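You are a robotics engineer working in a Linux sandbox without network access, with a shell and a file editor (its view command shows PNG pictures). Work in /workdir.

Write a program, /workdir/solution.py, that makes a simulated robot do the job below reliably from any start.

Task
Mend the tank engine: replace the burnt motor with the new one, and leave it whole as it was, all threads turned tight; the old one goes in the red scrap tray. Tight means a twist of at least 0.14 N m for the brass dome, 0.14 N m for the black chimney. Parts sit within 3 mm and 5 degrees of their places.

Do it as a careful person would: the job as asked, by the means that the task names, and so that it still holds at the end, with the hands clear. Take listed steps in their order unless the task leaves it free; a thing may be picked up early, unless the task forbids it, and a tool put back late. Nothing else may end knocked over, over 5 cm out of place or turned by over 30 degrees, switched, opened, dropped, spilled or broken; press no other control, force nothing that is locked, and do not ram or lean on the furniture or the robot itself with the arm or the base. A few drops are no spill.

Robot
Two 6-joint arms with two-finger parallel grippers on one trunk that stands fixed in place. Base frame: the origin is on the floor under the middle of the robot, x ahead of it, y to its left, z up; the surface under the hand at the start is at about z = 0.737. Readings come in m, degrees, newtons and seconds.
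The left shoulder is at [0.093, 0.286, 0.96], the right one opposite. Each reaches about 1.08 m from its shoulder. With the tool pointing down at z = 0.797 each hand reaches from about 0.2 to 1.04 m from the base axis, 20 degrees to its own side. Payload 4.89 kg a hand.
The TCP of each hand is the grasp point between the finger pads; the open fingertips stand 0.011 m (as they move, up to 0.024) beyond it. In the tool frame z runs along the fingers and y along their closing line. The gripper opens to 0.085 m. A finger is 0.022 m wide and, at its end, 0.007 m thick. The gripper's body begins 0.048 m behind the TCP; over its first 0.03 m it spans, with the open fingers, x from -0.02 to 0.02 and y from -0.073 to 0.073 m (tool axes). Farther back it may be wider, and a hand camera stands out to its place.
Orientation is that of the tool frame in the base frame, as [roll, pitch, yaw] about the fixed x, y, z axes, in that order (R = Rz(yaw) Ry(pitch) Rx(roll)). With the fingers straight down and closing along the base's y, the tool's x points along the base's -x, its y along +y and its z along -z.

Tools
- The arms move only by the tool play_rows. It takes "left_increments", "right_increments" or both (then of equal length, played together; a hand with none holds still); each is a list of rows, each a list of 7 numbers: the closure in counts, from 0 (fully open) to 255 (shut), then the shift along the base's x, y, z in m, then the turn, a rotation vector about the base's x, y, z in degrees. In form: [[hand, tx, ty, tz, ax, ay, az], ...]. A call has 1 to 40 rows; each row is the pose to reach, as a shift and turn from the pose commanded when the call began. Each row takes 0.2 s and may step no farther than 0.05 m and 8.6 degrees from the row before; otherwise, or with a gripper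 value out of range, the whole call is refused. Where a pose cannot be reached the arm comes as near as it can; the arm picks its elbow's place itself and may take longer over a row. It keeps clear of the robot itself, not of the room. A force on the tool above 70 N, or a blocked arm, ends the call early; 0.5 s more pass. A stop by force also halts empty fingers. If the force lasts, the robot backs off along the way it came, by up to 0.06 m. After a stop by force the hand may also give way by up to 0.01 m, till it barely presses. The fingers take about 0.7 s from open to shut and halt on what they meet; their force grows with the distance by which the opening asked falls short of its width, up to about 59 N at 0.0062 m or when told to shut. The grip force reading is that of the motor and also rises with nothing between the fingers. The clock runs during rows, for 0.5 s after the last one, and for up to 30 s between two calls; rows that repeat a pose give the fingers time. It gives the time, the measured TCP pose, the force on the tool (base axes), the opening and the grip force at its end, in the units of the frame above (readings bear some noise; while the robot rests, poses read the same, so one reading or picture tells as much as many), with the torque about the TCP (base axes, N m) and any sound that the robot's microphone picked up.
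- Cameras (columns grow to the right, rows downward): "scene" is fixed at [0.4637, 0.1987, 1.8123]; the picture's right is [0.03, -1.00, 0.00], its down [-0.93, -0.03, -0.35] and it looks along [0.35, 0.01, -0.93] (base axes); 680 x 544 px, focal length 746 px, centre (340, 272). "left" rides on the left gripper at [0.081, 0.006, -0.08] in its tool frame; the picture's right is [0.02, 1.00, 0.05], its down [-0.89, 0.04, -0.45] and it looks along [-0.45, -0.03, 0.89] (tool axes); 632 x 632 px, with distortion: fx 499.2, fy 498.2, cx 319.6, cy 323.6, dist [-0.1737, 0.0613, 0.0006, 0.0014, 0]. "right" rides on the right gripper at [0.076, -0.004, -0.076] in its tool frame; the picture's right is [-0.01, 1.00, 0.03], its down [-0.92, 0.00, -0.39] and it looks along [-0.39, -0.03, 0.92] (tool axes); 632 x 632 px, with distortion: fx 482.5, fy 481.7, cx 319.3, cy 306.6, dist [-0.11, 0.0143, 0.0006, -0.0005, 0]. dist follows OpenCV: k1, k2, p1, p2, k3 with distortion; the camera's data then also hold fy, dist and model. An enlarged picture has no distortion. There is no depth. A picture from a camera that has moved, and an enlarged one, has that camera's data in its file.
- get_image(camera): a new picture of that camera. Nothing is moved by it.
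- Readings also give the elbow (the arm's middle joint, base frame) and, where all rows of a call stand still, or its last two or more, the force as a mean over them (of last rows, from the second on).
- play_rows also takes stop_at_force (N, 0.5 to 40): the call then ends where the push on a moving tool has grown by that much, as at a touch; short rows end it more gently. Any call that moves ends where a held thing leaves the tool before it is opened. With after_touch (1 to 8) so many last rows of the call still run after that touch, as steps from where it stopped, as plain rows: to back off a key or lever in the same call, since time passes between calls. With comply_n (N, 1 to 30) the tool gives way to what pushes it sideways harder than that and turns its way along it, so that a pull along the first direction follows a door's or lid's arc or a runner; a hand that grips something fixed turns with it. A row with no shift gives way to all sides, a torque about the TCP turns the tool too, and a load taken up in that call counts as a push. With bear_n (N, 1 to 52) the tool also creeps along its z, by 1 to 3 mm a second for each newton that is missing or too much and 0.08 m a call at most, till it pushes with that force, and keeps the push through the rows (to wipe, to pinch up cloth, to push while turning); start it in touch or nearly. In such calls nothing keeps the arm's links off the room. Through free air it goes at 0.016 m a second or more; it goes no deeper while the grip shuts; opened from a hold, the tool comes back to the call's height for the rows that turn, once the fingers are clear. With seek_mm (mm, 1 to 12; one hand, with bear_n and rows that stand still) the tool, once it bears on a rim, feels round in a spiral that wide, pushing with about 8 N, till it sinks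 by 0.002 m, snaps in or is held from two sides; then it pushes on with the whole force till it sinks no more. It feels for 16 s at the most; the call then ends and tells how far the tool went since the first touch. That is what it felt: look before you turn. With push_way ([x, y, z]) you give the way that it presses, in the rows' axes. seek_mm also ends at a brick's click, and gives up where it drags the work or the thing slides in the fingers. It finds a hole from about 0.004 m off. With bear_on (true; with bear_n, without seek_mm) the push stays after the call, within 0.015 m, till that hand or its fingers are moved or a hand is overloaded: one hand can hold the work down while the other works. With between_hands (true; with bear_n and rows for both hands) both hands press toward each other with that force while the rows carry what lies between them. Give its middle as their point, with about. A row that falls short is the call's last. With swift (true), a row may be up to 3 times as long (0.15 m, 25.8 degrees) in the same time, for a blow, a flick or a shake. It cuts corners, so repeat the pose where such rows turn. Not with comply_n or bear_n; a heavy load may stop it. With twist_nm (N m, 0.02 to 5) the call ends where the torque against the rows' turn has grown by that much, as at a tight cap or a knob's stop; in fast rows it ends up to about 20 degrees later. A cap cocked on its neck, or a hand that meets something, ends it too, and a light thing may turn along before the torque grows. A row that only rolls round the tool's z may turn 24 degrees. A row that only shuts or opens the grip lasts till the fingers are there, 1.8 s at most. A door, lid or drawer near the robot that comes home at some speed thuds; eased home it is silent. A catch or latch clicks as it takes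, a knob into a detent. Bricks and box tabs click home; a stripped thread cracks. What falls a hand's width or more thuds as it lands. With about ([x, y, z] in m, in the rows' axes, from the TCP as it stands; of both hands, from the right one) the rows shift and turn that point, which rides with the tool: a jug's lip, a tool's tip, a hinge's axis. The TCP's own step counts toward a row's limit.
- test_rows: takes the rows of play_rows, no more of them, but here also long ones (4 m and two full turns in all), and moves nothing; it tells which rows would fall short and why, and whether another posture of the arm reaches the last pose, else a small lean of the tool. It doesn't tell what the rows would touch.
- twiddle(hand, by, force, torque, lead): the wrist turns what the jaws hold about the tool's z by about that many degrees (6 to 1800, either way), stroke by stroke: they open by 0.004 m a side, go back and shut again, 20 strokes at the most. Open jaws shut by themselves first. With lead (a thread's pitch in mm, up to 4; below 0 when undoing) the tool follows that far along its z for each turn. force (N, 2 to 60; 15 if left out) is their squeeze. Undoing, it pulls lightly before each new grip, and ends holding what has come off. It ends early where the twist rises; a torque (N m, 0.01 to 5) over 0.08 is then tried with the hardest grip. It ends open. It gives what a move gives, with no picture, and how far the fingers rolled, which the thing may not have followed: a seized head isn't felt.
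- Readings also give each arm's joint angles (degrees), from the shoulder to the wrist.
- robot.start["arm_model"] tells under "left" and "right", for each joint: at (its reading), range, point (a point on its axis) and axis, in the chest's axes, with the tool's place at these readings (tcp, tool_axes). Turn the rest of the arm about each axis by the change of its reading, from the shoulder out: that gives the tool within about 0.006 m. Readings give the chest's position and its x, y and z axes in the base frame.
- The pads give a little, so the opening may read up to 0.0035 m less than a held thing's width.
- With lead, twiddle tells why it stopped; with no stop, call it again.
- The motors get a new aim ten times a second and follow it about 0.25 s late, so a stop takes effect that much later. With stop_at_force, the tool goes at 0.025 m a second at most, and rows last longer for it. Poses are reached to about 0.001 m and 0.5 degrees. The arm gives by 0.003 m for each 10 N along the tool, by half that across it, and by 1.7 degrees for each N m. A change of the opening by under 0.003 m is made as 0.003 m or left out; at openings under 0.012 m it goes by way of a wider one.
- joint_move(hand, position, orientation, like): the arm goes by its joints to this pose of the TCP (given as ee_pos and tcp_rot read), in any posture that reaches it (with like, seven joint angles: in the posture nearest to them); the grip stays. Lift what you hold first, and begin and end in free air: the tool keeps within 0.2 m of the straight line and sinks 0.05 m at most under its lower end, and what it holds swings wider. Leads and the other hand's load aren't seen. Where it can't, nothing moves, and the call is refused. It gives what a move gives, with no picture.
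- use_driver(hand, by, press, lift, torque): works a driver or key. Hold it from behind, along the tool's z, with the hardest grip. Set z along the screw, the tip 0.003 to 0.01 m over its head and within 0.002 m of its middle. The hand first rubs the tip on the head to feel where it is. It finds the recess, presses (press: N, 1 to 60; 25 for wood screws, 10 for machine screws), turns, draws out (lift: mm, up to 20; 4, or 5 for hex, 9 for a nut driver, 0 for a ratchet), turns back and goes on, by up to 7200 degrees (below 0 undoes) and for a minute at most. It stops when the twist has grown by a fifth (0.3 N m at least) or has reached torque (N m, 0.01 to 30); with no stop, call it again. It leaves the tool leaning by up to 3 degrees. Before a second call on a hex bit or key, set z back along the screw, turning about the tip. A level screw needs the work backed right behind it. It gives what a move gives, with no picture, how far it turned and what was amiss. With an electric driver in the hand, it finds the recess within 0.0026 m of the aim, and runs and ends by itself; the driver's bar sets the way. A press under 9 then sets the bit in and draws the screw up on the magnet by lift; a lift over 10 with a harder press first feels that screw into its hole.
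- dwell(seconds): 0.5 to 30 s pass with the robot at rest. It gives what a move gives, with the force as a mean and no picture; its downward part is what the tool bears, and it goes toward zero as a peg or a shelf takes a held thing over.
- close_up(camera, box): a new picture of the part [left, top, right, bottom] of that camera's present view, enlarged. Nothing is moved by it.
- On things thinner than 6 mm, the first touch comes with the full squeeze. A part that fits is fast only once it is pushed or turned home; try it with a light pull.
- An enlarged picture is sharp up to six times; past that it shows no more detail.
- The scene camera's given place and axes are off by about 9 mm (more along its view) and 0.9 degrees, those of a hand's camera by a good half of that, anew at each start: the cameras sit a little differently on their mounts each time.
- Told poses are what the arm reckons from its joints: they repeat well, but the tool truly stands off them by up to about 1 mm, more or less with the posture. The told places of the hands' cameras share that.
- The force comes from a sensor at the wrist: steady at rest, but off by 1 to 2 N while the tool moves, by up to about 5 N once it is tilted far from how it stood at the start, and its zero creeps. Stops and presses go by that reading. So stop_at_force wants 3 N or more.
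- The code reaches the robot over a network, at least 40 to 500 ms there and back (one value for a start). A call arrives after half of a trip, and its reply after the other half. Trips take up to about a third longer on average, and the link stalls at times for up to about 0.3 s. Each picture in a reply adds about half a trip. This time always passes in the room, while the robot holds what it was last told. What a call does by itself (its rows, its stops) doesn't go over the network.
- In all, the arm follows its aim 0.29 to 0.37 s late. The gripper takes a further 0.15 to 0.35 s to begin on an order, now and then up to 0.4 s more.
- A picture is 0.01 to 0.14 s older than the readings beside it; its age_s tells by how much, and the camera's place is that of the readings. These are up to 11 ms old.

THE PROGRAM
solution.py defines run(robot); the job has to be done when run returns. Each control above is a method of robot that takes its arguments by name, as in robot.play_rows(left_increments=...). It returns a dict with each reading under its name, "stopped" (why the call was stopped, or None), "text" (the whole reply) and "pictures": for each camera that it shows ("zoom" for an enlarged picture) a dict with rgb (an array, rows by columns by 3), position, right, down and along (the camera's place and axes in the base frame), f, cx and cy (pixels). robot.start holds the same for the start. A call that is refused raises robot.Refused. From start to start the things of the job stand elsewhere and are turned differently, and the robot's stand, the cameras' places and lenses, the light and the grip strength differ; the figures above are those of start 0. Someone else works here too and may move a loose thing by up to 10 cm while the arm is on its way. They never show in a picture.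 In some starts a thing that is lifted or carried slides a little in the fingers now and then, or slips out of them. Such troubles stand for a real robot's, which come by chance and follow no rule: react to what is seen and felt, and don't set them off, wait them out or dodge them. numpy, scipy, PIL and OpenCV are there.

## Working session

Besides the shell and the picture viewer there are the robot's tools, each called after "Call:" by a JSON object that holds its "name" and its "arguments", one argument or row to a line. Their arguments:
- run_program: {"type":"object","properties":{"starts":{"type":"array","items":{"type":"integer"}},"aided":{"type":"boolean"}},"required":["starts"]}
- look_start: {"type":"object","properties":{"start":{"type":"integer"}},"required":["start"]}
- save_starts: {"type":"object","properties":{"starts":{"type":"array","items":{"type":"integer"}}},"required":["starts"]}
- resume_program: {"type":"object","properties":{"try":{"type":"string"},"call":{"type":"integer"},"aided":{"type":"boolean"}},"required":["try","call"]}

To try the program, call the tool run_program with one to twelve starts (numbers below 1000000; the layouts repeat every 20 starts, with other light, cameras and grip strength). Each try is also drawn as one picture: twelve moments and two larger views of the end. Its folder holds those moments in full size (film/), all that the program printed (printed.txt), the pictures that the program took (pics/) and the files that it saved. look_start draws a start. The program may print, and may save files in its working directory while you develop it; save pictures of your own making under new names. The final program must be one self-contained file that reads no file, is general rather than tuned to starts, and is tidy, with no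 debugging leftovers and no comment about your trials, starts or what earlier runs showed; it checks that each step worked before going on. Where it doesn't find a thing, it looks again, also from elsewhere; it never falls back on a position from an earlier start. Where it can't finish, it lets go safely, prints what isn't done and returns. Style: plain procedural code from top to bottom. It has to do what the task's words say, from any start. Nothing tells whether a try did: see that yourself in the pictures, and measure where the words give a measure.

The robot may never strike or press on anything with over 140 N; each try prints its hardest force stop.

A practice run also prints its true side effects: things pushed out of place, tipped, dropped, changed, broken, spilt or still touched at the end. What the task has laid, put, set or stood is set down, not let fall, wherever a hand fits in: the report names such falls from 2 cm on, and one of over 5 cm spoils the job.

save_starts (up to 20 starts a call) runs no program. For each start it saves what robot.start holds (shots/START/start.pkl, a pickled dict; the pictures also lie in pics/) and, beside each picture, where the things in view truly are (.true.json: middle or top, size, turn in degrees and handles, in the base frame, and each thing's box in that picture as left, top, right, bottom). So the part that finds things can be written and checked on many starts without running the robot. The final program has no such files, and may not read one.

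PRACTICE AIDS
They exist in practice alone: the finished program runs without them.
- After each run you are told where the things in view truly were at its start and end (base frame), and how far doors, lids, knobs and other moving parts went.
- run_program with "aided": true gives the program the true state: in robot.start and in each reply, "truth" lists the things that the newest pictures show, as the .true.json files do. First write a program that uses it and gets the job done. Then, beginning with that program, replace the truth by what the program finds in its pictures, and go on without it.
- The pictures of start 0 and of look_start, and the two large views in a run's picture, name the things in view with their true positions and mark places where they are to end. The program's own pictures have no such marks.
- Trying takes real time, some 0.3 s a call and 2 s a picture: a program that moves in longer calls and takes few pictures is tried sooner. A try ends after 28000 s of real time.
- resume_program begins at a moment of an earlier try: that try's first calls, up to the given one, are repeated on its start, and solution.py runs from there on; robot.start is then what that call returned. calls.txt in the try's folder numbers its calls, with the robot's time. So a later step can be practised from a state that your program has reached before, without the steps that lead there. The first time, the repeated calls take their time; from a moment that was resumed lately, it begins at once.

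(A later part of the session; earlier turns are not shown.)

```bash
cd /workdir && cat dev/f_fit.py dev/g_search.py dev/h_sight.py
```

```text
# ---------------------------------------------------------------- fitting models to pictures

def pixels(view, points):
    """Where points, given in the camera's frame, show in a view."""
    depth = np.maximum(points[:, 2], 1e-3)
    x, y = points[:, 0] / depth, points[:, 1] / depth
    k1, k2, p1, p2, k3 = view["dist"]
    r2 = np.minimum(x * x + y * y, 1.2)
    gain = 1 + r2 * (k1 + r2 * (k2 + r2 * k3))
    x, y = (x * gain + 2 * p1 * x * y + p2 * (r2 + 2 * x * x),
            y * gain + 2 * p2 * x * y + p1 * (r2 + 2 * y * y))
    return np.c_[view["cx"] + view["f"] * x, view["cy"] + view["fy"] * y] - 0.5


def in_picture(view, spots, margin=2):
    height, width = view["rgb"].shape[:2]
    return np.all((spots >= margin) & (spots < [width - 1 - margin, height - 1 - margin]), axis=1)


def hidden(points, model, placing):
    """Which points (camera frame) lie behind a model that is placed so in the camera's frame."""
    back = inverse(placing)
    ends, eye = carry(back, points), back[:3, 3]
    covered = np.zeros(len(points), bool)
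    for faces in model["faces"]:
        at_eye = faces[:, :3] @ eye + faces[:, 3] + 0.12
        rate = (ends - eye) @ faces[:, :3].T + 1e-9
        cut = -at_eye / rate
        enters, leaves = np.where(rate < 0, cut, 0).max(1), np.where(rate > 0, cut, 1).min(1)
        covered |= enters < np.minimum(leaves, 1)
    return covered


def visible(view, points, screens):
    """Which points (camera frame) are in the picture and behind none of these placed models."""
    seen = in_picture(view, pixels(view, points))
    for screen, placing in screens:
        seen[seen] = ~hidden(points[seen], screen, placing)
    return seen


def edge_samples(view, model, placing, spacing, screens=()):
    """Points on the model's visible edges: their segments, their shares of them, their normals."""
    corners = carry(placing, model["points"])
    flat = (corners[:, :2] / np.maximum(corners[:, 2:], 1e-3) * view["f"]).astype(np.float32)
    chains = [span[cv2.convexHull(flat[span], returnPoints=False)[:, 0]] for span in model["solids"]]
    chains = [np.r_[chain, chain[0]] for chain in chains] + model["lines"]
    pairs = np.vstack([np.c_[chain[:-1], chain[1:]] for chain in chains])
    spans = np.linalg.norm(flat[pairs[:, 1]] - flat[pairs[:, 0]], axis=1) + 1e-6
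    spans[corners[pairs, 2].min(1) < 0.02] = 1e-6
    walked = np.cumsum(spans, dtype=float)
    stops = np.arange(spacing / 2, walked[-1], max(spacing, walked[-1] / 2500))
    index = np.searchsorted(walked, stops)
    pairs, shares = pairs[index], (1 - (walked[index] - stops) / spans[index])[:, None]
    first, last = corners[pairs[:, 0]], corners[pairs[:, 1]]
    points = first + shares * (last - first)
    tangents = unit(pixels(view, points + 1e-4 * unit(last - first)) - pixels(view, points))
    seen = visible(view, points, [(model, placing), *screens])
    return pairs[seen], shares[seen], tangents[seen] @ [[0, 1], [-1, 0]]


def on_edges(model, pairs, shares):
    return model["points"][pairs[:, 0]] * (1 - shares) + model["points"][pairs[:, 1]] * shares


def edges_across(view, spots, normals, reach):
    """The clearest colour steps within reach pixels along each normal: offsets and clearness."""
    steps = np.arange(-reach - 2, reach + 3)
    lines = spots[:, None] + steps[None, :, None] * normals[:, None]
    tangents = (normals @ [[0, 1], [-1, 0]])[:, None]
    profile = np.mean([cv2.remap(view["smooth"], (lines + k * tangents).astype(np.float32), None,
                                 cv2.INTER_LINEAR, borderMode=cv2.BORDER_REPLICATE)
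                       for k in (-3, -1.5, 0, 1.5, 3)], axis=0)
    slope = np.linalg.norm(profile[:, 2:] - profile[:, :-2], axis=2)
    before, here, after = slope[:, :-2], slope[:, 1:-1], slope[:, 2:]
    peaks = np.where((here >= before) & (here > after), here, 0)
    fine = steps[2:-2] + np.clip((after - before) / (4 * here - 2 * (before + after) + 1e-6), -0.5, 0.5)
    best = np.argsort(-peaks, axis=1)[:, :5]
    strength = np.maximum(np.take_along_axis(peaks, best, 1) - 3.0, 0)
    return np.take_along_axis(fine, best, 1), strength / (strength + 12.0)


def fit(items, slack, reach):
    """Find the numbers for which models match the edges in their views best.

    An item is (view, model, placing, screens): placing turns the numbers into the model's place in
    the camera's frame, and screens are placed models that may cover it. The numbers start at zero
    and are expected within slack of it; edges are sought reach metres wide at first.
    Gives the numbers and, for each item, the share of its edges that was found.
    """
    slack = np.array(slack, float)
    numbers, shares = np.zeros(len(slack)), [0.0] * len(items)
    for width in [w for w in (reach, reach, reach / 2, reach / 4) if w > 0.0012] + [0.0012, 0.0007]:
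        rates, offsets, clearness, blurs, owners = [], [], [], [], []
        for k, (view, model, placing, screens) in enumerate(items):
            pairs, along, normals = edge_samples(view, model, placing(numbers), 5, screens)
            if len(pairs) < 15:
                continue
            points = on_edges(model, pairs, along)
            seen = carry(placing(numbers), points)
            spots, pixel = pixels(view, seen), np.median(seen[:, 2]) / view["f"]
            wide = max(3, int(np.ceil(width / pixel)))
            found, clear = edges_across(view, spots, normals, wide)
            rates.append(np.array([((pixels(view, carry(placing(numbers + d), points)) - spots)
                                    * normals).sum(1) * 100 for d in np.diag(slack) / 100]).T)
            offsets.append(found)
            clearness.append(clear)
            blurs.append(np.tile([wide / 2, max(wide / 6, 0.6)], (len(pairs), 1)))
            owners.append(np.full(len(pairs), k))
        if not rates:
            break
        rates, offsets, clearness, blurs = map(np.vstack, (rates, offsets, clearness, blurs))
        change = np.zeros(len(slack))
        for share in np.linspace(0, 1, 8):
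            blur = blurs[:, :1] ** (1 - share) * blurs[:, 1:] ** share
            miss = (offsets - (rates @ change)[:, None]) / blur
            weights = clearness ** 2 * np.exp(-miss ** 2 / 2)
            weights /= (weights.sum(1, keepdims=True) + 0.15) * blur ** 2 * 10
            change = np.linalg.solve(rates.T @ (rates * weights.sum(1)[:, None]) + np.eye(len(slack)),
                                     rates.T @ (weights * offsets).sum(1) - numbers / slack)
        numbers = numbers + change * slack
        met = np.where(np.abs(miss) < 2, np.minimum(clearness / 0.3, 1), 0).max(1)
        owners = np.concatenate(owners)
        shares = [met[owners == k].sum() / max(1, np.sum(owners == k)) for k in range(len(items))]
    return numbers, shares


def scaled(size=1.0, width=1.0):
    """From a model's millimetres to metres."""
    return np.diag([size / 1000, size * width / 1000, size / 1000, 1.0])


def nudged(pose, numbers):
    return moved(pose, numbers[:3], numbers[3:6])


def placing_of(view, pose):
    return inverse(view["pose"]) @ pose @ scaled(state["scale"])


def has_colour(image, colour):
    top, bottom = image.max(2), image.min(2)
    hue = (cv2.cvtColor(image, cv2.COLOR_RGB2HSV)[..., 0] + 60) % 360 - 60
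    values = np.dstack([hue, (top - bottom) / (top + 20), top])
    glare = (top > 245) & (colour in METALS)
    return glare | np.all((values >= COLOURS[colour][0]) & (values <= COLOURS[colour][1]), axis=2)


def paint_samples(view, model, placing, screens=()):
    """The pixels at which a model's patches of colour should show, as (colour, pixels) pairs."""
    samples = []
    for colour, points in model["paint"]:
        points = carry(placing, points)
        seen = visible(view, points, [(model, placing), *screens])
        if seen.any():
            samples.append((colour, pixels(view, points[seen]).round().astype(int)))
    return samples


def refine(views, model, pose, slack, others=(), exposed=0.0):
    """Fit a model near a pose, with other (model, pose) pairs in the way: pose, scale and match.

    The match runs from 0 to 1. It is the share of edges found, less if the colours are wrong,
    and nothing unless the exposed share of the model is in sight.
    """
    def placing(view):
        return lambda n: inverse(view["pose"]) @ nudged(pose, n) @ scaled(state["scale"] + n[6], 1 + n[7])

    def screens(view):
        return view["screens"] + [(thing, placing_of(view, place)) for thing, place in others]

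    sideways, height, tilt, yaw, size, width = np.array(slack) + 1e-5
    numbers, shares = fit([(view, model, placing(view), screens(view)) for view in views],
                          [sideways, sideways, height, tilt, tilt, yaw, size, width], slack[0])
    view, found = views[0], placing(views[0])(numbers)
    right = [has_colour(view["smooth"][None, spots[:, 1], spots[:, 0]], colour).mean()
             for colour, spots in paint_samples(view, model, found, screens(view))]
    in_sight = visible(view, carry(found, model["bulk"]), screens(view)).mean() >= exposed
    match = in_sight * np.mean(shares) * min(1, 0.5 + 1.5 * min(right, default=0))
    return nudged(pose, numbers), state["scale"] + numbers[6], match


# ---------------------------------------------------------------- searching pictures

def overhead(view, centre, size, step):
    """The view turned to look straight down, size pixels wide, each a step wide at the centre."""
    pose = hand_down(view["pose"][:3, 3], 0)
    middle = carry(inverse(pose), centre)
    spread = (np.arange(size) + 0.5 - size / 2) * step
    ground = middle + np.dstack([*np.meshgrid(spread, spread), np.zeros((size, size))]).reshape(-1, 3)
    spots = pixels(view, carry(inverse(view["pose"]) @ pose, ground)).astype(np.float32)
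    soft = cv2.GaussianBlur(view["rgb"].astype(np.float32), (0, 0), 0.45 * step * view["f"] / length(middle))
    cx, cy = size / 2 - middle[:2] / step
    return {"rgb": cv2.remap(soft, spots.reshape(size, size, 2), None, cv2.INTER_LINEAR, borderMode=cv2.BORDER_REPLICATE),
            "valid": in_picture(view, spots).reshape(size, size), "pose": pose, "cx": cx, "cy": cy,
            "f": middle[2] / step, "fy": middle[2] / step, "dist": np.zeros(5)}


def evidence(flat, colours):
    """Maps of where a view has edges of twelve directions, and where it has these colours."""
    dx, dy = cv2.Sobel(flat["rgb"], -1, 1, 0), cv2.Sobel(flat["rgb"], -1, 0, 1)
    doubled = np.arctan2(2 * (dx * dy).sum(2), (dx * dx - dy * dy).sum(2))
    power = (dx * dx + dy * dy).sum(2)
    crests = power / (cv2.dilate(power, None) + 3000)
    maps = {k: crests * np.maximum(np.cos(doubled - k * np.pi / 6), 0) ** 3 for k in range(12)}
    maps.update({colour: has_colour(flat["rgb"], colour) for colour in colours})
    maps = {key: (image * flat["valid"]).astype(np.float32) for key, image in maps.items()}
    return {key: 0.7 * cv2.dilate(image, None) + 0.3 * image for key, image in maps.items()}


def search(view, model, attitudes, centre, radius):
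    """Poses within radius of centre at which the model may rest, the likeliest first."""
    extent = np.linalg.norm(model["points"], axis=1).max() / 1000
    step = max(0.0015, extent / 36)
    half = int(min(radius, 0.11 * length(view["pose"][:3, 3] - centre)) / step)
    count = int(np.ceil(radius / (half * step) - 0.1))
    heights = carry(attitudes[0], model["points"])[:, 2] / 1000
    flat = overhead(view, centre + UP * np.ptp(heights) / 2, 2 * (count * half + int(1.6 * extent / step)), step)
    maps = evidence(flat, {colour for colour, _ in model["paint"]})
    tiles = (2 * np.arange(count) + 1 - count) * half * step
    window = lambda key, x, y: maps[key][y - half:y + half + 1, x - half:x + half + 1]
    found = []
    for tile in grid(tiles, tiles, [0]) + centre:
        for attitude in attitudes:
            pose = moved(attitude, tile - UP * carry(attitude, model["points"])[:, 2].min() / 1000)
            placing = placing_of(flat, pose)
            tints = [np.mean([window(colour, x, y) for x, y in spots], axis=0)
                     for colour, spots in paint_samples(flat, model, placing)
                     if in_picture(flat, spots, half).all()]
            if not tints or np.min(tints, axis=0).max() < 0.3:
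                continue
            pairs, along, normals = edge_samples(flat, model, placing, 2)
            spots = pixels(flat, carry(placing, on_edges(model, pairs, along))).round().astype(int)
            keys = np.round(np.arctan2(normals[:, 1], normals[:, 0]) * 12 / np.pi).astype(int) % 12
            edges = sum(window(*sample) for sample in np.c_[keys, spots][in_picture(flat, spots, half)])
            score = edges / len(keys) * np.minimum(0.2 + 1.2 * np.min(tints, axis=0), 1)
            y, x = np.unravel_index(score.argmax(), score.shape)
            found.append((score.max(), moved(pose, [(x - half) * step, (half - y) * step, 0])))
    poses = []
    for _, pose in sorted(found, key=lambda entry: -entry[0]):
        if len(poses) < 24 and sum(length((pose - taken)[:3, 3]) < extent for taken in poses) < 2:
            poses.append(pose)
    return poses


# ---------------------------------------------------------------- the cameras

def camera_pose(picture):
    axes = Rotation.from_matrix(np.transpose([picture["right"], picture["down"], picture["along"]]))
    return moved(frame(picture["position"]), turn=axes.as_rotvec(degrees=True))


def view_of(picture, camera):
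    view = {"fy": picture["f"], "dist": np.zeros(5), **picture, "pose": camera_pose(picture), "screens": [],
            "smooth": cv2.GaussianBlur(picture["rgb"].astype(np.float32), (0, 0), 0.8)}
    if camera in HANDS:
        view["tool"] = view["pose"] @ inverse(state["told mount"][camera])
        view["pose"] = view["tool"] @ state["mount"][camera]
        view["opening"] = 1000 * float(reading(camera, "gripper_width"))
        view["screens"] = [(fingers_model(view["opening"]), inverse(state["mount"][camera]) @ scaled())]
    return view


def look(camera):
    return view_of(state["robot"].get_image(camera=camera)["pictures"][camera], camera)


def look_closely(hand, point, radius):
    lens = view_of(state["robot"].start["pictures"][hand], hand)
    seen = carry(inverse(tool(hand) @ state["mount"][hand]), [point])
    size = np.array(lens["rgb"].shape[1::-1])
    half = int(np.clip(radius * lens["f"] / seen[0, 2], size.min() / 12, size.min() / 2))
    x, y = map(int, np.clip(pixels(lens, seen)[0], half, size - half))
    reply = state["robot"].close_up(camera=hand, box=[x - half, y - half, x + half, y + half])
    return view_of(reply["pictures"]["zoom"], hand)


def calibrate(hand):
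    """Find how a hand's camera truly sits on it, from pictures of its own finger pads."""
    views = []
    for _ in range(3):
        for opening in (0.02, 0.06):
            set_jaws(hand, opening)
            views.append(look(hand))
        results = []
        for depth in (0, -0.014, 0.014):
            mount = state["told mount"][hand] @ frame([0, 0, depth])
            items = [(view, pads_model(view["opening"]), lambda n: inverse(mount @ nudged(np.eye(4), n)) @ scaled(), [])
                     for view in views]
            numbers, shares = fit(items, [0.005, 0.005, 0.012, 0.5, 0.5, 0.5], 0.012)
            results.append((np.mean(shares), mount @ nudged(np.eye(4), numbers)))
        share, state["mount"][hand] = max(results, key=lambda result: result[0])
        if share > 0.72:
            return
        glide(hand, moved(tool(hand), [-0.05, 0, 0], 40 * UP))
    raise RuntimeError("the %s camera does not show the fingers clearly" % hand)


# ---------------------------------------------------------------- keeping track of things

def seat(name):
    """A part's place in the engine's frame."""
    return frame(carry(scaled(state["scale"]), PARTS[name]["seat"]), -90 if name in NUTS else 0)


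def off_seat(name, pose):
    return inverse(places["engine"] @ seat(name)) @ pose


def on_engine(name, pose):
    return length(off_seat(name, pose)[:2, 3]) < 0.012 and off_seat(name, pose)[2, 2] > 0.95


def fitted_parts():
    return [name for name in PARTS if name in places and name != held.get("name") and on_engine(name, places[name])]


def model_of(name):
    """A thing's model; the engine's takes in the parts that are on it."""
    if name != "engine":
        return MODELS[name]
    parts = fitted_parts() if name in places else ["boiler", *NUTS]
    return assembly((MODELS[name], np.eye(4)), *[(MODELS[part], frame(PARTS[part]["seat"])) for part in parts])


def places_with(name, pose):
    """All places as they are with one thing at this pose; the engine takes its parts along."""
    riders = fitted_parts() if name == "engine" else []
    return {**places, **{part: pose @ inverse(places[name]) @ places[part] for part in riders}, name: pose}


def in_the_way(name, pose):
    """The (model, pose) pairs that may hide a thing that has this pose."""
    return [(MODELS[thing], place) for thing, place in places_with(name, pose).items()
            if thing not in (name, "bench", "tray")]


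def is_clear(points, margin, *without):
    """Whether the points keep a margin (mm, sideways) from all known things but these."""
    margin = np.array([margin, margin, 0.5])
    for name in set(places) - set(without):
        local = carry(inverse(places[name] @ scaled(state["scale"])), points)
        for low, high in KEEP_OUT if name == "bench" else MODELS[name]["boxes"]:
            if np.all((local > low - margin) & (local < high + margin), axis=1).any():
                return False
    return True


def bulk(name, pose):
    """Points that fill a thing's bounding box."""
    return carry(pose @ scaled(state["scale"]), MODELS[name]["bulk"])


def could_rest(name, pose):
    """Whether a loose part could be at this pose: outside other things, and neither sunk nor afloat."""
    if name not in PARTS or name == held.get("name") or on_engine(name, pose):
        return True
    local = bulk(name, inverse(places["engine"]) @ pose)
    borne = -0.08 < local[:, 2].min() < -0.035 or np.all(np.abs(local.mean(0)[:2] + [0.01, 0]) < [0.075, 0.03])
    return borne and is_clear([bulk(name, pose).mean(0)], 5, name, "tray")


def best_match(view, name, starts):
    """The pose at which a thing matches a view best, sought from (pose, slack) pairs; and that match."""
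    sized = name != "tray" and "engine" in places
    model = MODELS[name] if sized else model_of(name)
    exposed = 0 if name in ("engine", held.get("name")) else 0.55
    best_pose, best = None, 0.0
    for start, slack in starts:
        pose, _, match = refine([view], model, start, slack if sized else UNSIZED, in_the_way(name, start), exposed)
        if match > best + (0.15 if name == "engine" else 0.03) and could_rest(name, pose):
            best_pose, best = pose, match
    return best_pose, best


def sight(view, name, *guesses):
    """Note where a thing is in a view, if it is near a guess or near its last place."""
    guesses, in_hand = guesses or [places[name]], name == held.get("name")
    starts = [(guesses[0], CLOSE)] + [(guess, LEVEL) for guess in guesses]
    starts += [(moved(guesses[0], shift), LEVEL) for shift in ring(0.004, 0, count=4)[1:]]
    starts += [(guess, ROUGH) for guess in guesses]
    starts += [(view["tool"] @ frame(pitch=swing) @ inverse(held["grasp"]), ROUGH)
               for swing in (-10, 10, -20, 20, -30, 30) if in_hand]
    pose, match = best_match(view, name, starts)
    if match < GOOD_MATCH[name]:
        return False
    if in_hand:
        held["grasp"] = inverse(pose) @ view["tool"]
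    places.update(places_with(name, pose))
    return True


def inspect(hand, name):
    """Look at a thing from where the hand is; tell whether it is there."""
    large, fitted = name in ("engine", "tray", *LONG_PARTS), name in fitted_parts()
    view = look(hand) if large or fitted else None
    if fitted:
        sight(view, "engine")
    if not large:
        view = look_closely(hand, carry(places[name], 0.014 * UP), 0.042)
    return sight(view, name)


def rests(name):
    """The ways in which a thing may rest, the usual one first: attitudes, and a height from the deck."""
    yaws = np.arange(0, 180 if name in ("bar", "tray") else 360, 7.5)
    upright = [frame(yaw=180)] if name in NUTS else [frame(yaw=yaw) for yaw in yaws]
    if name not in PARTS:
        return [(upright, 0 if name == "engine" else -0.055)]
    if name in NUTS:
        fallen = [frame(yaw=yaw, roll=93) for yaw in yaws] + [frame(roll=180)]
    else:
        fallen = [frame(yaw=yaw, roll=roll) for roll in ((90, -90, 180) if name == "boiler" else [90]) for yaw in yaws]
    return [(attitudes, height) for height in (-0.055, 0) for attitudes in (upright, fallen)]


def candidates(view, name, spot, radius, attitudes, height):
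    """Where near a spot a view seems to show a thing, leaving out the drawings on the leaflet."""
    if "bench" not in places:
        return search(view, model_of(name), attitudes, np.r_[spot, TABLE_HEIGHT + 0.063], radius)
    poses = search(view, model_of(name), attitudes, np.r_[spot, places["bench"][2, 3] + height], radius)
    return [pose for pose in poses if -0.38 < (inverse(places["bench"]) @ pose)[1, 3] < 0.2 and could_rest(name, pose)]


def clusters(poses, radius):
    """The poses in groups that lie together, in the order given."""
    groups = []
    while poses:
        near = [length((pose - poses[0])[:2, 3]) < radius for pose in poses]
        groups.append([pose for pose, is_near in zip(poses, near) if is_near])
        poses = [pose for pose, is_near in zip(poses, near) if not is_near]
    return groups


def spots_to_search(name, near):
    """Where a thing was last, where the scene camera seems to show it, then all over the table."""
    yield from near
    for hand in HANDS:
        retire(hand)
    for group in clusters(candidates(look("scene"), name, (0.72, 0), 0.6, *rests(name)[0]), 0.1)[:3]:
        yield group[0][:2, 3]
    table = grid((0.8, 0.55), np.linspace(-0.56, 0.56, 5), [0])[:, :2]
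    yield from sorted(table, key=lambda spot: length(spot - [*near, (0.8, 0)][0]))


def likely_poses(view, name, spot):
    """Poses at which a thing matches a view: its last one, over its seat, or at rest near a spot."""
    guesses = [places[name]] if name in places else []
    if guesses and name in PARTS:
        way = np.linspace(0, PARTS[name]["way"][-1], 6) / 1000
        guesses += [places["engine"] @ moved(seat(name), shift) for shift in way]
    starts = [(guess, slack) for guess in guesses for slack in (LEVEL, ROUGH)]
    for rest in rests(name):
        guesses = candidates(view, name, spot, 0.22, *rest)
        starts += [(guess, LEVEL) for guess in guesses[:6]] + [(guess, ROUGH) for guess in guesses[:2]]
    matches = [best_match(view, name, [start]) for start in starts]
    return [pose for pose, match in sorted(matches, key=lambda pair: -pair[1]) if match > 0.45]


def find(name, *near):
    """Search for a thing from above until a hand's camera shows it clearly."""
    for spot in spots_to_search(name, near):
        hand = nearest_hand(spot)
        travel(hand, aloft(hand, hand_down([max(spot[0] - 0.06, 0.36), spot[1], TABLE_HEIGHT + 0.315], 180)))
        if hand != held.get("hand"):
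            set_jaws(hand, FULL_OPENING)
        view = look(hand)
        for group in clusters(likely_poses(view, name, spot), 0.045)[:3]:
            if name in PARTS:
                middle = bulk(name, group[0]).mean(0)
                view = look_closely(hand, middle, 0.11 if name in LONG_PARTS else 0.05)
                group.append(frame(middle, 180) @ frame(-middle) @ group[0])
            if sight(view, name, *group):
                return
    raise RuntimeError("the %s was not found" % name)


def views_around(pose):
    """Views of the engine from its side, from behind and from the front."""
    hand, views = nearest_hand(pose[:2, 3]), []
    state["opening"][hand] = FULL_OPENING
    for yaw in (-170, -10, -90):
        travel(hand, aloft(hand, hand_down(pose[:3, 3], heading(pose) + yaw)))
        views.append(look(hand))
    return views[::-1]


def survey_engine():
    """Find the engine and measure its size and height."""
    for _ in range(3):
        find("engine")
        guess = places.pop("engine")
        slack = (0.012, 0.012, 0.5, 3, 0.03, 0)
        pose, state["scale"], match = refine(views_around(guess), model_of("engine"), guess, slack)
        if match > GOOD_MATCH["engine"]:
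            places.update({name: pose @ seat(name) for name in PARTS if name != "new motor"})
            places.update(engine=pose, bench=frame(pose[:3, 3], heading(pose)))
            state["safe height"] = pose[2, 3] + 0.135
            return
        state["scale"] = 1.0
    raise RuntimeError("the engine could not be measured")


def check_engine():
    """Measure anew how the engine stands, since a twist or a push can rock it on its rails."""
    guess, slack = places["engine"], (0.004, 0.003, 2, 2, 0, 0)
    pose, _, match = refine(views_around(guess), MODELS["engine"], guess, slack, in_the_way("engine", guess))
    if match > GOOD_MATCH["engine"]:
        places.update(places_with("engine", pose))
        state["twisted"] = False
    else:
        find("engine", guess[:2, 3])
```

```bash
cd /workdir && cat dev/i_plan.py dev/j_task.py
```

```text
# ---------------------------------------------------------------- choosing grips and spots

def outline(name, pose):
    return carry(pose @ scaled(state["scale"]), MODELS[name]["points"])


def pinches(name):
    """Where the jaws can close on a part: (frame whose y is the closing line, width), in mm."""
    height = PARTS[name]["height"]
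    for yaw in (0, 180, 45, -45, 90, -90) if name in NUTS else (0, 180):
        yield frame(height * UP, yaw), PARTS[name]["width"]
    for side in (1, -1):
        if name in SIDE_PINCH:
            y, z, roll, width = SIDE_PINCH[name]
            for yaw in (0, 180):
                yield frame([0, -side * y, z], roll=side * roll) @ frame(yaw=yaw), width
        else:
            yield frame([-5.5, 0, height], side * 90), 50


def grasps(name):
    """The tool's poses in a part's frame with the widths gripped, the straight ones first."""
    for pitch in (0, 15, -15, 35, -35, 55, -55, 90, -90, 125, -125, 145, -145):
        for pinch, width in pinches(name):
            pinch[:3, 3] *= state["scale"] / 1000
            tips = hand_down(UP * (fingertip(width * state["scale"]) - 7) / 1000, 0)
            yield pinch @ frame(pitch=pitch) @ tips, width * state["scale"] / 1000


def just_off(name, wrist):
    """The tool's pose drawn back along the fingers till they are off the part."""
    return wrist @ frame([0, 0, -0.04 if name == "boiler" else -0.028])


def stand_off(hand, name, wrist):
    """The tool's pose drawn back till the camera sees all of the part."""
    return within_reach(hand, just_off(name, wrist) @ frame([0, 0, -0.036]))


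def grips(name, leeway):
    """All ways to hold a part."""
    first = nearest_hand(places["engine"][:2, 3])
    return [{"name": name, "hand": hand, "grasp": grasp, "width": width, **leeway,
             "points": carry(scaled(), hand_points(1000 * (width + leeway["gap"])))}
            for grasp, width in grasps(name) for hand in (first, other(first))]


def arm_is_clear(hand, pose, margin):
    """Whether the joints behind a leaning hand keep this margin (mm) from the table and all on it."""
    undersides = arm_pose(hand, joints_for(hand, pose))[2][3:5] - UP * (45 + margin) / 1000
    return undersides[:, 2].min() > places["bench"][2, 3] - 0.04 and is_clear(undersides, 45 + margin)


def workable(grip, pose, anchor=None):
    """Whether the hand can have this grip on a part at this pose, and come and go."""
    hand, name, wrist = grip["hand"], grip["name"], pose @ grip["grasp"]
    lean, rise = (14, PARTS[name]["way"][-1][2] / 1000 + 0.008) if on_engine(name, pose) else (65, 0.04)

    def is_free(tool_pose):
        return is_clear(carry(tool_pose, grip["points"]), grip["margin"], name, "tray" if anchor == "tray" else name)

    return (angle_between(wrist[:3, 2], -UP) < lean - grip["spare"] / 4
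            and carry(wrist, grip["points"])[:, 2].min() > outline(name, pose)[:, 2].min() - grip["depth"]
            and is_free(wrist) and is_free(just_off(name, wrist))
            and can_reach(hand, wrist, just_off(name, wrist), moved(wrist, rise * UP), spare=grip["spare"])
            and is_free(stand_off(hand, name, wrist)) and arm_is_clear(hand, wrist, 2 * grip["margin"]))


def serves(grip, options):
    return any(workable(grip, places[anchor] @ pose, anchor) for anchor, pose in options)


def free_spots(name, roll=0):
    """Poses on the board and the table in front of the engine at which a part can wait."""
    if name in LONG_PARTS:
        spots = np.vstack([grid((-10, -200, 180), [y], [-63]) for y in (-215, -305)])
    else:
        xs = (-42, 45, -130, 135, -215, 220)
        spots = np.vstack([grid(xs, [-92], [-50]), grid(xs, (-180, -260), [-63])])
    hand = nearest_hand(places["tray" if name == "burnt motor" else "engine"][:2, 3])
    rise = 0.006 * (roll % 90 != 0) - outline(name, frame(roll=roll))[:, 2].min()
    options = []
    for spot in carry(scaled(state["scale"]), spots):
        if can_reach(hand, places["bench"] @ hand_down(spot + 0.1 * UP, -90)):
            for yaw in heading(seat(name)) + np.array([0, -90, 90, 180]):
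                pose = frame(spot + rise * UP, yaw, roll=roll)
                if is_clear(bulk(name, places["bench"] @ pose), 35, name):
                    options.append(("bench", pose))
    return options


def final_poses(name, anchor):
    if anchor == "bench":
        return free_spots(name)
    if anchor == "aside":
        return [spot for spot in free_spots(name) if length((places["bench"] @ spot[1] - places[name])[:2, 3]) > 0.17]
    if anchor == "engine":
        yaws = (0, 60, -60) if name in NUTS else (0, 180) if name == "bar" else (0,)
        return [(anchor, seat(name) @ frame(yaw=yaw)) for yaw in yaws]
    yaws = heading(places["bench"]) - heading(places["tray"]) + np.array([0, -45, 45, -90, 90, -135, 135, 180])
    return [(anchor, frame(0.004 * UP, yaw) @ frame([0.005, 0, 0])) for yaw in yaws]


def goals(name, anchor):
    """Lists of (anchor, pose in its frame): a part's goal, then spots ever more new grips away from it.

    A small part may be laid on its side on the way. A long one that has fallen on its side is
    set down tilted so far that it settles upright.
    """
    options = final_poses(name, anchor)
    yield options
    spots = free_spots(name)
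    if name not in LONG_PARTS:
        spots += free_spots(name, 90)[:32] + free_spots(name, -90)[:32]
    for _ in range(3):
        onward = [grip for grip in grips(name, ROOMY) if serves(grip, options)]
        leads = [any(serves(grip, [spot]) for grip in onward) for spot in spots]
        options = [spot for spot, lead in zip(spots, leads) if lead]
        spots = [spot for spot, lead in zip(spots, leads) if not lead]
        yield options
    yield spots
    if name in LONG_PARTS:
        yield free_spots(name, PARTS[name]["settles"]) + free_spots(name, -PARTS[name]["settles"])


def choose_grip(name, anchor):
    """A grip that can take a part from where it is to its goal, or else nearer to it; None if none can."""
    for leeway in (ROOMY, CRAMPED):
        possible = [grip for grip in grips(name, leeway) if workable(grip, places[name])]
        for options in goals(name, anchor) if possible else []:
            for grip in possible:
                if serves(grip, options):
                    return {**grip, **UNDER_WAY}
    return None


def choose_drag(name):
    """How shut fingertips can draw a part to open ground: (grip, shift); None if they cannot."""
    pose, points = places[name], carry(scaled(), hand_points(0))
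    top = np.r_[bulk(name, pose).mean(0)[:2], outline(name, pose)[:, 2].max()]
    for reach, lean, way in grid((0.04, 0.08), (0, 20, 40), (-90, -45, -135, 0, 180, 45, 135, 90)):
        along = frame(top, heading(places["bench"]) + way)
        stages = [moved(pose, share * reach * along[:3, 0] + 0.004 * UP) for share in (0, 0.35, 0.7, 1)]
        if all(is_clear(bulk(name, stage), margin, name) for stage, margin in zip(stages[1:], (0, 0, 32))):
            for hand in HANDS:
                for yaw in (0, 180):
                    wrist = along @ frame(pitch=lean) @ hand_down([-lean / 4000, 0, fingertip(0) / 1000], yaw)
                    grip = {"name": name, "hand": hand, "grasp": inverse(pose) @ wrist, "points": points, **CRAMPED}
                    if all(workable(grip, stage) for stage in stages):
                        return {**grip, **UNDER_WAY, "width": 0, "gap": 0}, reach * along[:3, 0]
    return None


# ---------------------------------------------------------------- the two nuts

def roll(hand, angle, lead=0.0, pace=23.5, **limits):
    """Roll the tool about the stud, anticlockwise from above, rising by lead for each turn."""
    axis, state["twisted"] = places["engine"][:3, 2], True
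    angles = np.linspace(0, angle, int(abs(angle) / pace) + 2)
    return play(hand, [row(hand, axis * lead * a / 360, axis * a) for a in angles], **limits)


def wind_up(grip, angle, rise):
    """Roll the open fingers round a nut and centre them on its stud, rise above its seat."""
    hand, home = grip["hand"], places["engine"] @ seat(grip["name"])
    state["opening"][hand] = grip["width"] + 0.013
    roll(hand, angle)
    height = next(grasps(grip["name"]))[0][2, 3] + rise
    settle(hand, home @ hand_down(height * UP, heading(inverse(home) @ tool(hand))))


def comes_off(hand):
    """Pull lightly at a nut; draw it off its stud if it is free."""
    before, height = reading(hand, "force")[2], tool(hand)[2, 3]
    play(hand, [row(hand, 0.0015 * UP)] * 3)
    if reading(hand, "force")[2] - before < -2:
        slide(hand, -0.0015 * UP)
    elif slide(hand, 0.01 * UP, 0.002, stop_at_force=3):
        slide(hand, (height - tool(hand)[2, 3]) * UP)
    else:
        return True
    return False


def unscrew(grip):
    hand, total = grip["hand"], 0.0
    state["tight"].discard(grip["name"])
    for _ in range(10):
        wind_up(grip, -wrist_room(hand)[0], min(total, 1300) / 360 * THREAD_PITCH)
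        stroke = wrist_room(hand)[1] - 20
        state["opening"][hand] = grip["width"] - SQUEEZE
        roll(hand, stroke, THREAD_PITCH)
        total += stroke
        if not jaws_full(hand) or total > 900 and comes_off(hand):
            return
    set_jaws(hand, grip["width"] + grip["gap"])
    raise RuntimeError("the %s does not come off its stud" % grip["name"])


def tighten(grip):
    """Turn a nut on in small steps; tell whether it got tight. One reading alone is not trusted."""
    hand, twists = grip["hand"], np.array([])
    wind_up(grip, max(0.0, 60 - wrist_room(hand)[0]), 0.0)
    play(hand, [row(hand)] * 3)
    unloaded = reading(hand, "moment")[2]
    set_jaws(hand, grip["width"] - SQUEEZE)
    for _ in range(20):
        play(hand, [row(hand, turn=-2 * UP)] * 2)
        twists = np.append(twists, reading(hand, "moment")[2] - unloaded)
        if np.sum(twists > 1.55 * TIGHT) >= 3 or np.sum(twists > 1.25 * TIGHT) >= 9:
            return True
    return False


def screw_down(grip):
    """Run a nut down its stud and tighten it; tell whether it went all the way and is tight."""
    hand, total = grip["hand"], 0.0
    for _ in range(8):
        wind_up(grip, wrist_room(hand)[1], max(1100 - total, 0) / 360 * THREAD_PITCH)
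        stroke = wrist_room(hand)[0]
        state["opening"][hand] = grip["width"] - 0.003
        play(hand, [row(hand), row(hand), row(hand, -0.0006 * UP)])
        stopped = roll(hand, -stroke, THREAD_PITCH, 20 if total + stroke < 800 else 9, twist_nm=0.08)
        total += stroke - wrist_room(hand)[0]
        if stopped and tighten(grip):
            return total > 500
    return False


# ---------------------------------------------------------------- taking and putting

def jaws_full(hand):
    return reading(hand, "gripper_width") > state["opening"][hand] + 0.003


def let_go():
    hand, name, opening = held["hand"], held["name"], held["width"] + held["gap"]
    held.clear()
    set_jaws(hand, opening)
    glide(hand, just_off(name, tool(hand)), stand_off(hand, name, tool(hand)), pace=0.02)


def still_held():
    """Tell whether the part is still in the fingers; if it has slipped out, find it again."""
    if held and not jaws_full(held["hand"]):
        name, here = held["name"], tool(held["hand"])[:2, 3]
        places[name] = held["from"]
        held.clear()
        find(name, here, here - [0.15, 0], places["engine"][:2, 3] + [0.18, 0])
    return bool(held)


def confirm(hand, name):
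    """Look at a thing from where the hand is, else search for it; tell whether it has stayed put."""
    if inspect(hand, name):
        return True
    here, opening, before = tool(hand), state["opening"][hand], places[name]
    find(name, before[:2, 3])
    if length((places[name] - before)[:3, 3]) > 0.005:
        return False
    state["opening"][hand] = opening
    travel(hand, here)
    return True


def reach_for(grip):
    """Put the open fingers round a part; tell whether it was where expected and they got there."""
    hand, name = grip["hand"], grip["name"]
    state["opening"][hand] = grip["width"] + grip["gap"]
    if travel(hand, stand_off(hand, name, places[name] @ grip["grasp"])) or not confirm(hand, name):
        return False
    wrist = places[name] @ grip["grasp"]
    if not workable(grip, places[name]) or settle(hand, just_off(name, wrist)):
        return False
    if slide_to(hand, wrist, 0.005, stop_at_force=5):
        slide(hand, -0.0015 * wrist[:3, 2])
    if length((wrist - tool(hand))[:3, 3]) > 0.009:
        slide(hand, -0.04 * wrist[:3, 2])
        return False
    grip["grasp"] = inverse(places[name]) @ tool(hand)
    return True


def lift_out():
    """Draw the held part out of its seat; if it catches, put it back and let go."""
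    hand, start = held["hand"], tool(held["hand"])
    for point in np.array(PARTS[held["name"]]["way"]) / 1000:
        if slide_to(hand, moved(start, places["engine"][:3, :3] @ point), 0.005, stop_at_force=7):
            if jaws_full(hand):
                slide_to(hand, start, 0.004, stop_at_force=10)
                let_go()
            return


def take(grip):
    """Grip a part, unscrew it if need be, and lift it; tell whether it is in the hand."""
    hand, name = grip["hand"], grip["name"]
    if not reach_for(grip):
        return False
    fitted = name in fitted_parts()
    if fitted and name in NUTS:
        unscrew(grip)
    else:
        set_jaws(hand, grip["width"] - SQUEEZE)
    held.update(grip, **{"from": places[name]})
    if fitted:
        lift_out()
    else:
        slide(hand, 0.03 * UP, 0.01)
    return still_held()


def insert(pose):
    """Feel the held part into its seat on the engine; tell whether it got there."""
    hand, name = held["hand"], held["name"]
    way_in = np.array([*PARTS[name]["way"][::-1], (0, 0, -3)]) / 1000

    def wrist(shift):
        return places["engine"] @ moved(pose, shift) @ held["grasp"]

    for offset in np.array([(0, 0, 0), (0, 0, 0), (1, 0, 0), (-1, 0, 0), (0, 1, 0), (0, -1, 0)]) / 1000:
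        travel(hand, wrist(way_in[0] + 0.008 * UP))
        seen = still_held() and inspect(hand, "engine") and inspect(hand, name)
        if not seen or not workable(held, places["engine"] @ pose):
            return False
        settle(hand, wrist(way_in[0] + offset))
        for point in way_in[1:]:
            pace = 0.002 if length((wrist(point) - tool(hand))[:3, 3]) < 0.025 else 0.004
            if not jaws_full(hand) or slide_to(hand, wrist(point + offset), pace, stop_at_force=4):
                break
        if not still_held():
            return False
        if off_seat(name, places[name])[2, 3] < (0.0048 if name in NUTS else 0.002):
            return True
        slide_to(hand, wrist(way_in[0] + offset), 0.01)
    return False


def set_down(pose, tolerance):
    """Lower the held part till it touches; tell whether that was at most so much above this pose."""
    hand, wrist = held["hand"], pose @ held["grasp"]
    travel(hand, moved(wrist, 0.04 * UP))
    if jaws_full(hand):
        slide(hand, -0.06 * UP, 0.004, stop_at_force=4)
    if not still_held():
        return False
    if (tool(hand) - wrist)[2, 3] < tolerance:
        return True
    slide(hand, 0.02 * UP, 0.01)
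    return False


def carry_over(anchor, pose):
    """Carry the held part over a pose in an anchor's frame; tell whether it can go down there."""
    hand = held["hand"]
    for _ in range(3):
        if not (still_held() and workable(held, places[anchor] @ pose, anchor)):
            return False
        travel(hand, aloft(hand, places[anchor] @ pose @ held["grasp"]))
        if still_held() and (anchor == "bench" or confirm(hand, anchor)):
            return True
    return False


def put(anchor):
    """Set the held part down at its goal, or else on a free spot, let go and look at it."""
    hand, name, tolerance = held["hand"], held["name"], 0.0
    for where, pose in (option for options in goals(name, anchor) for option in options):
        if carry_over(where, pose):
            tolerance += 0.01 * (where != "engine")
            if insert(pose) if where == "engine" else set_down(places[where] @ pose, tolerance):
                if where == "engine" and name in NUTS:
                    held["grasp"] = next(grasps(name))[0]
                    if screw_down(held):
                        state["tight"].add(name)
                let_go()
                confirm(hand, name)
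        if not held:
            return
    raise RuntimeError("there is no place to put the %s" % name)


def is_at(name, anchor):
    if anchor == "bench":
        return places[name][2, 2] > 0.9 and is_clear(outline(name, places[name]), 15, name)
    if anchor == "tray":
        return np.all(np.abs(carry(inverse(places["tray"]), outline(name, places[name]))) < [0.062, 0.05, 0.04])
    miss = off_seat(name, places[name])
    if name in NUTS:
        return name in state["tight"] and length(miss[:3, 3]) < 0.006
    ahead = abs(miss[0, 0]) if name == "bar" else miss[0, 0]
    return ahead > 0.998 and length(miss[:3, 3]) < 0.0027 and angle_between(miss[:3, 2], UP) < 3.5


def drag(grip, shift):
    """Press the shut fingertips lightly on a part and draw it along the ground."""
    hand, name = grip["hand"], grip["name"]
    if reach_for(grip):
        slide(hand, shift, 0.004, bear_n=5, push_way=[0, 0, -1])
        glide(hand, stand_off(hand, name, tool(hand)), pace=0.02)
        places[name] = moved(places[name], shift)


def make_room(name):
    """Get at a part that cannot be gripped: draw it into the open, or move its nearest neighbour away."""
    way_out = None if name in fitted_parts() else choose_drag(name)
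    loose = [part for part in PARTS if part not in (name, *fitted_parts()) and not is_at(part, "tray")]
    if way_out:
        drag(*way_out)
    elif loose:
        grip = choose_grip(min(loose, key=lambda part: length((places[part] - places[name])[:2, 3])), "aside")
        if grip and take(grip):
            put("aside")
    find(name, places[name][:2, 3])


def bring(name, anchor):
    """Move a part to the bench, the tray or its seat on the engine, and see that it is there."""
    misses = 0
    for attempt in range(10):
        if attempt or state["twisted"]:
            check_engine()
        grip = choose_grip(name, anchor)
        if grip is None or misses == 3:
            make_room(name)
            misses = 0
        elif take(grip):
            put(anchor)
            if is_at(name, anchor):
                return
        else:
            misses += 1
    if not is_at(name, anchor):
        raise RuntimeError("the %s did not get to the %s" % (name, anchor))


# ---------------------------------------------------------------- the job

STEPS = [("dome", "bench"), ("chimney", "bench"), ("boiler", "bench"), ("bar", "bench"),
         ("burnt motor", "tray"), ("new motor", "engine"),
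         ("bar", "engine"), ("boiler", "engine"), ("dome", "engine"), ("chimney", "engine")]


def clear_hands():
    """Set down whatever is still held and take both hands away."""
    if held:
        try:
            put("bench")
        except (RuntimeError, state["robot"].Refused) as trouble:
            print("While clearing the hands: %s." % trouble)
    if held:
        slide(held["hand"], -0.3 * UP, 0.008, stop_at_force=4)
        let_go()
    for hand in HANDS:
        retire(hand)


def run(robot):
    for record in (state, places, held):
        record.clear()
    state.update({"robot": robot, "readings": robot.start, "opening": dict.fromkeys(HANDS, FULL_OPENING),
                  "scale": 1.0, "safe height": TABLE_HEIGHT + 0.22, "tight": set(), "twisted": False})
    state["told mount"] = {hand: inverse(tool(hand)) @ camera_pose(robot.start["pictures"][hand]) for hand in HANDS}
    state["mount"] = dict(state["told mount"])
    steps = list(STEPS)
    try:
        for hand in HANDS:
            calibrate(hand)
        survey_engine()
        find("tray")
        find("new motor")
        while steps:
            bring(*steps[0])
            steps.pop(0)
        print("The engine is mended, both nuts are tight and the burnt motor is in the scrap tray.")
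    except (RuntimeError, robot.Refused) as trouble:
        print("Stopped: %s. Not done: %s." % (trouble, ", ".join("%s to the %s" % step for step in steps)))
    clear_hands()
```

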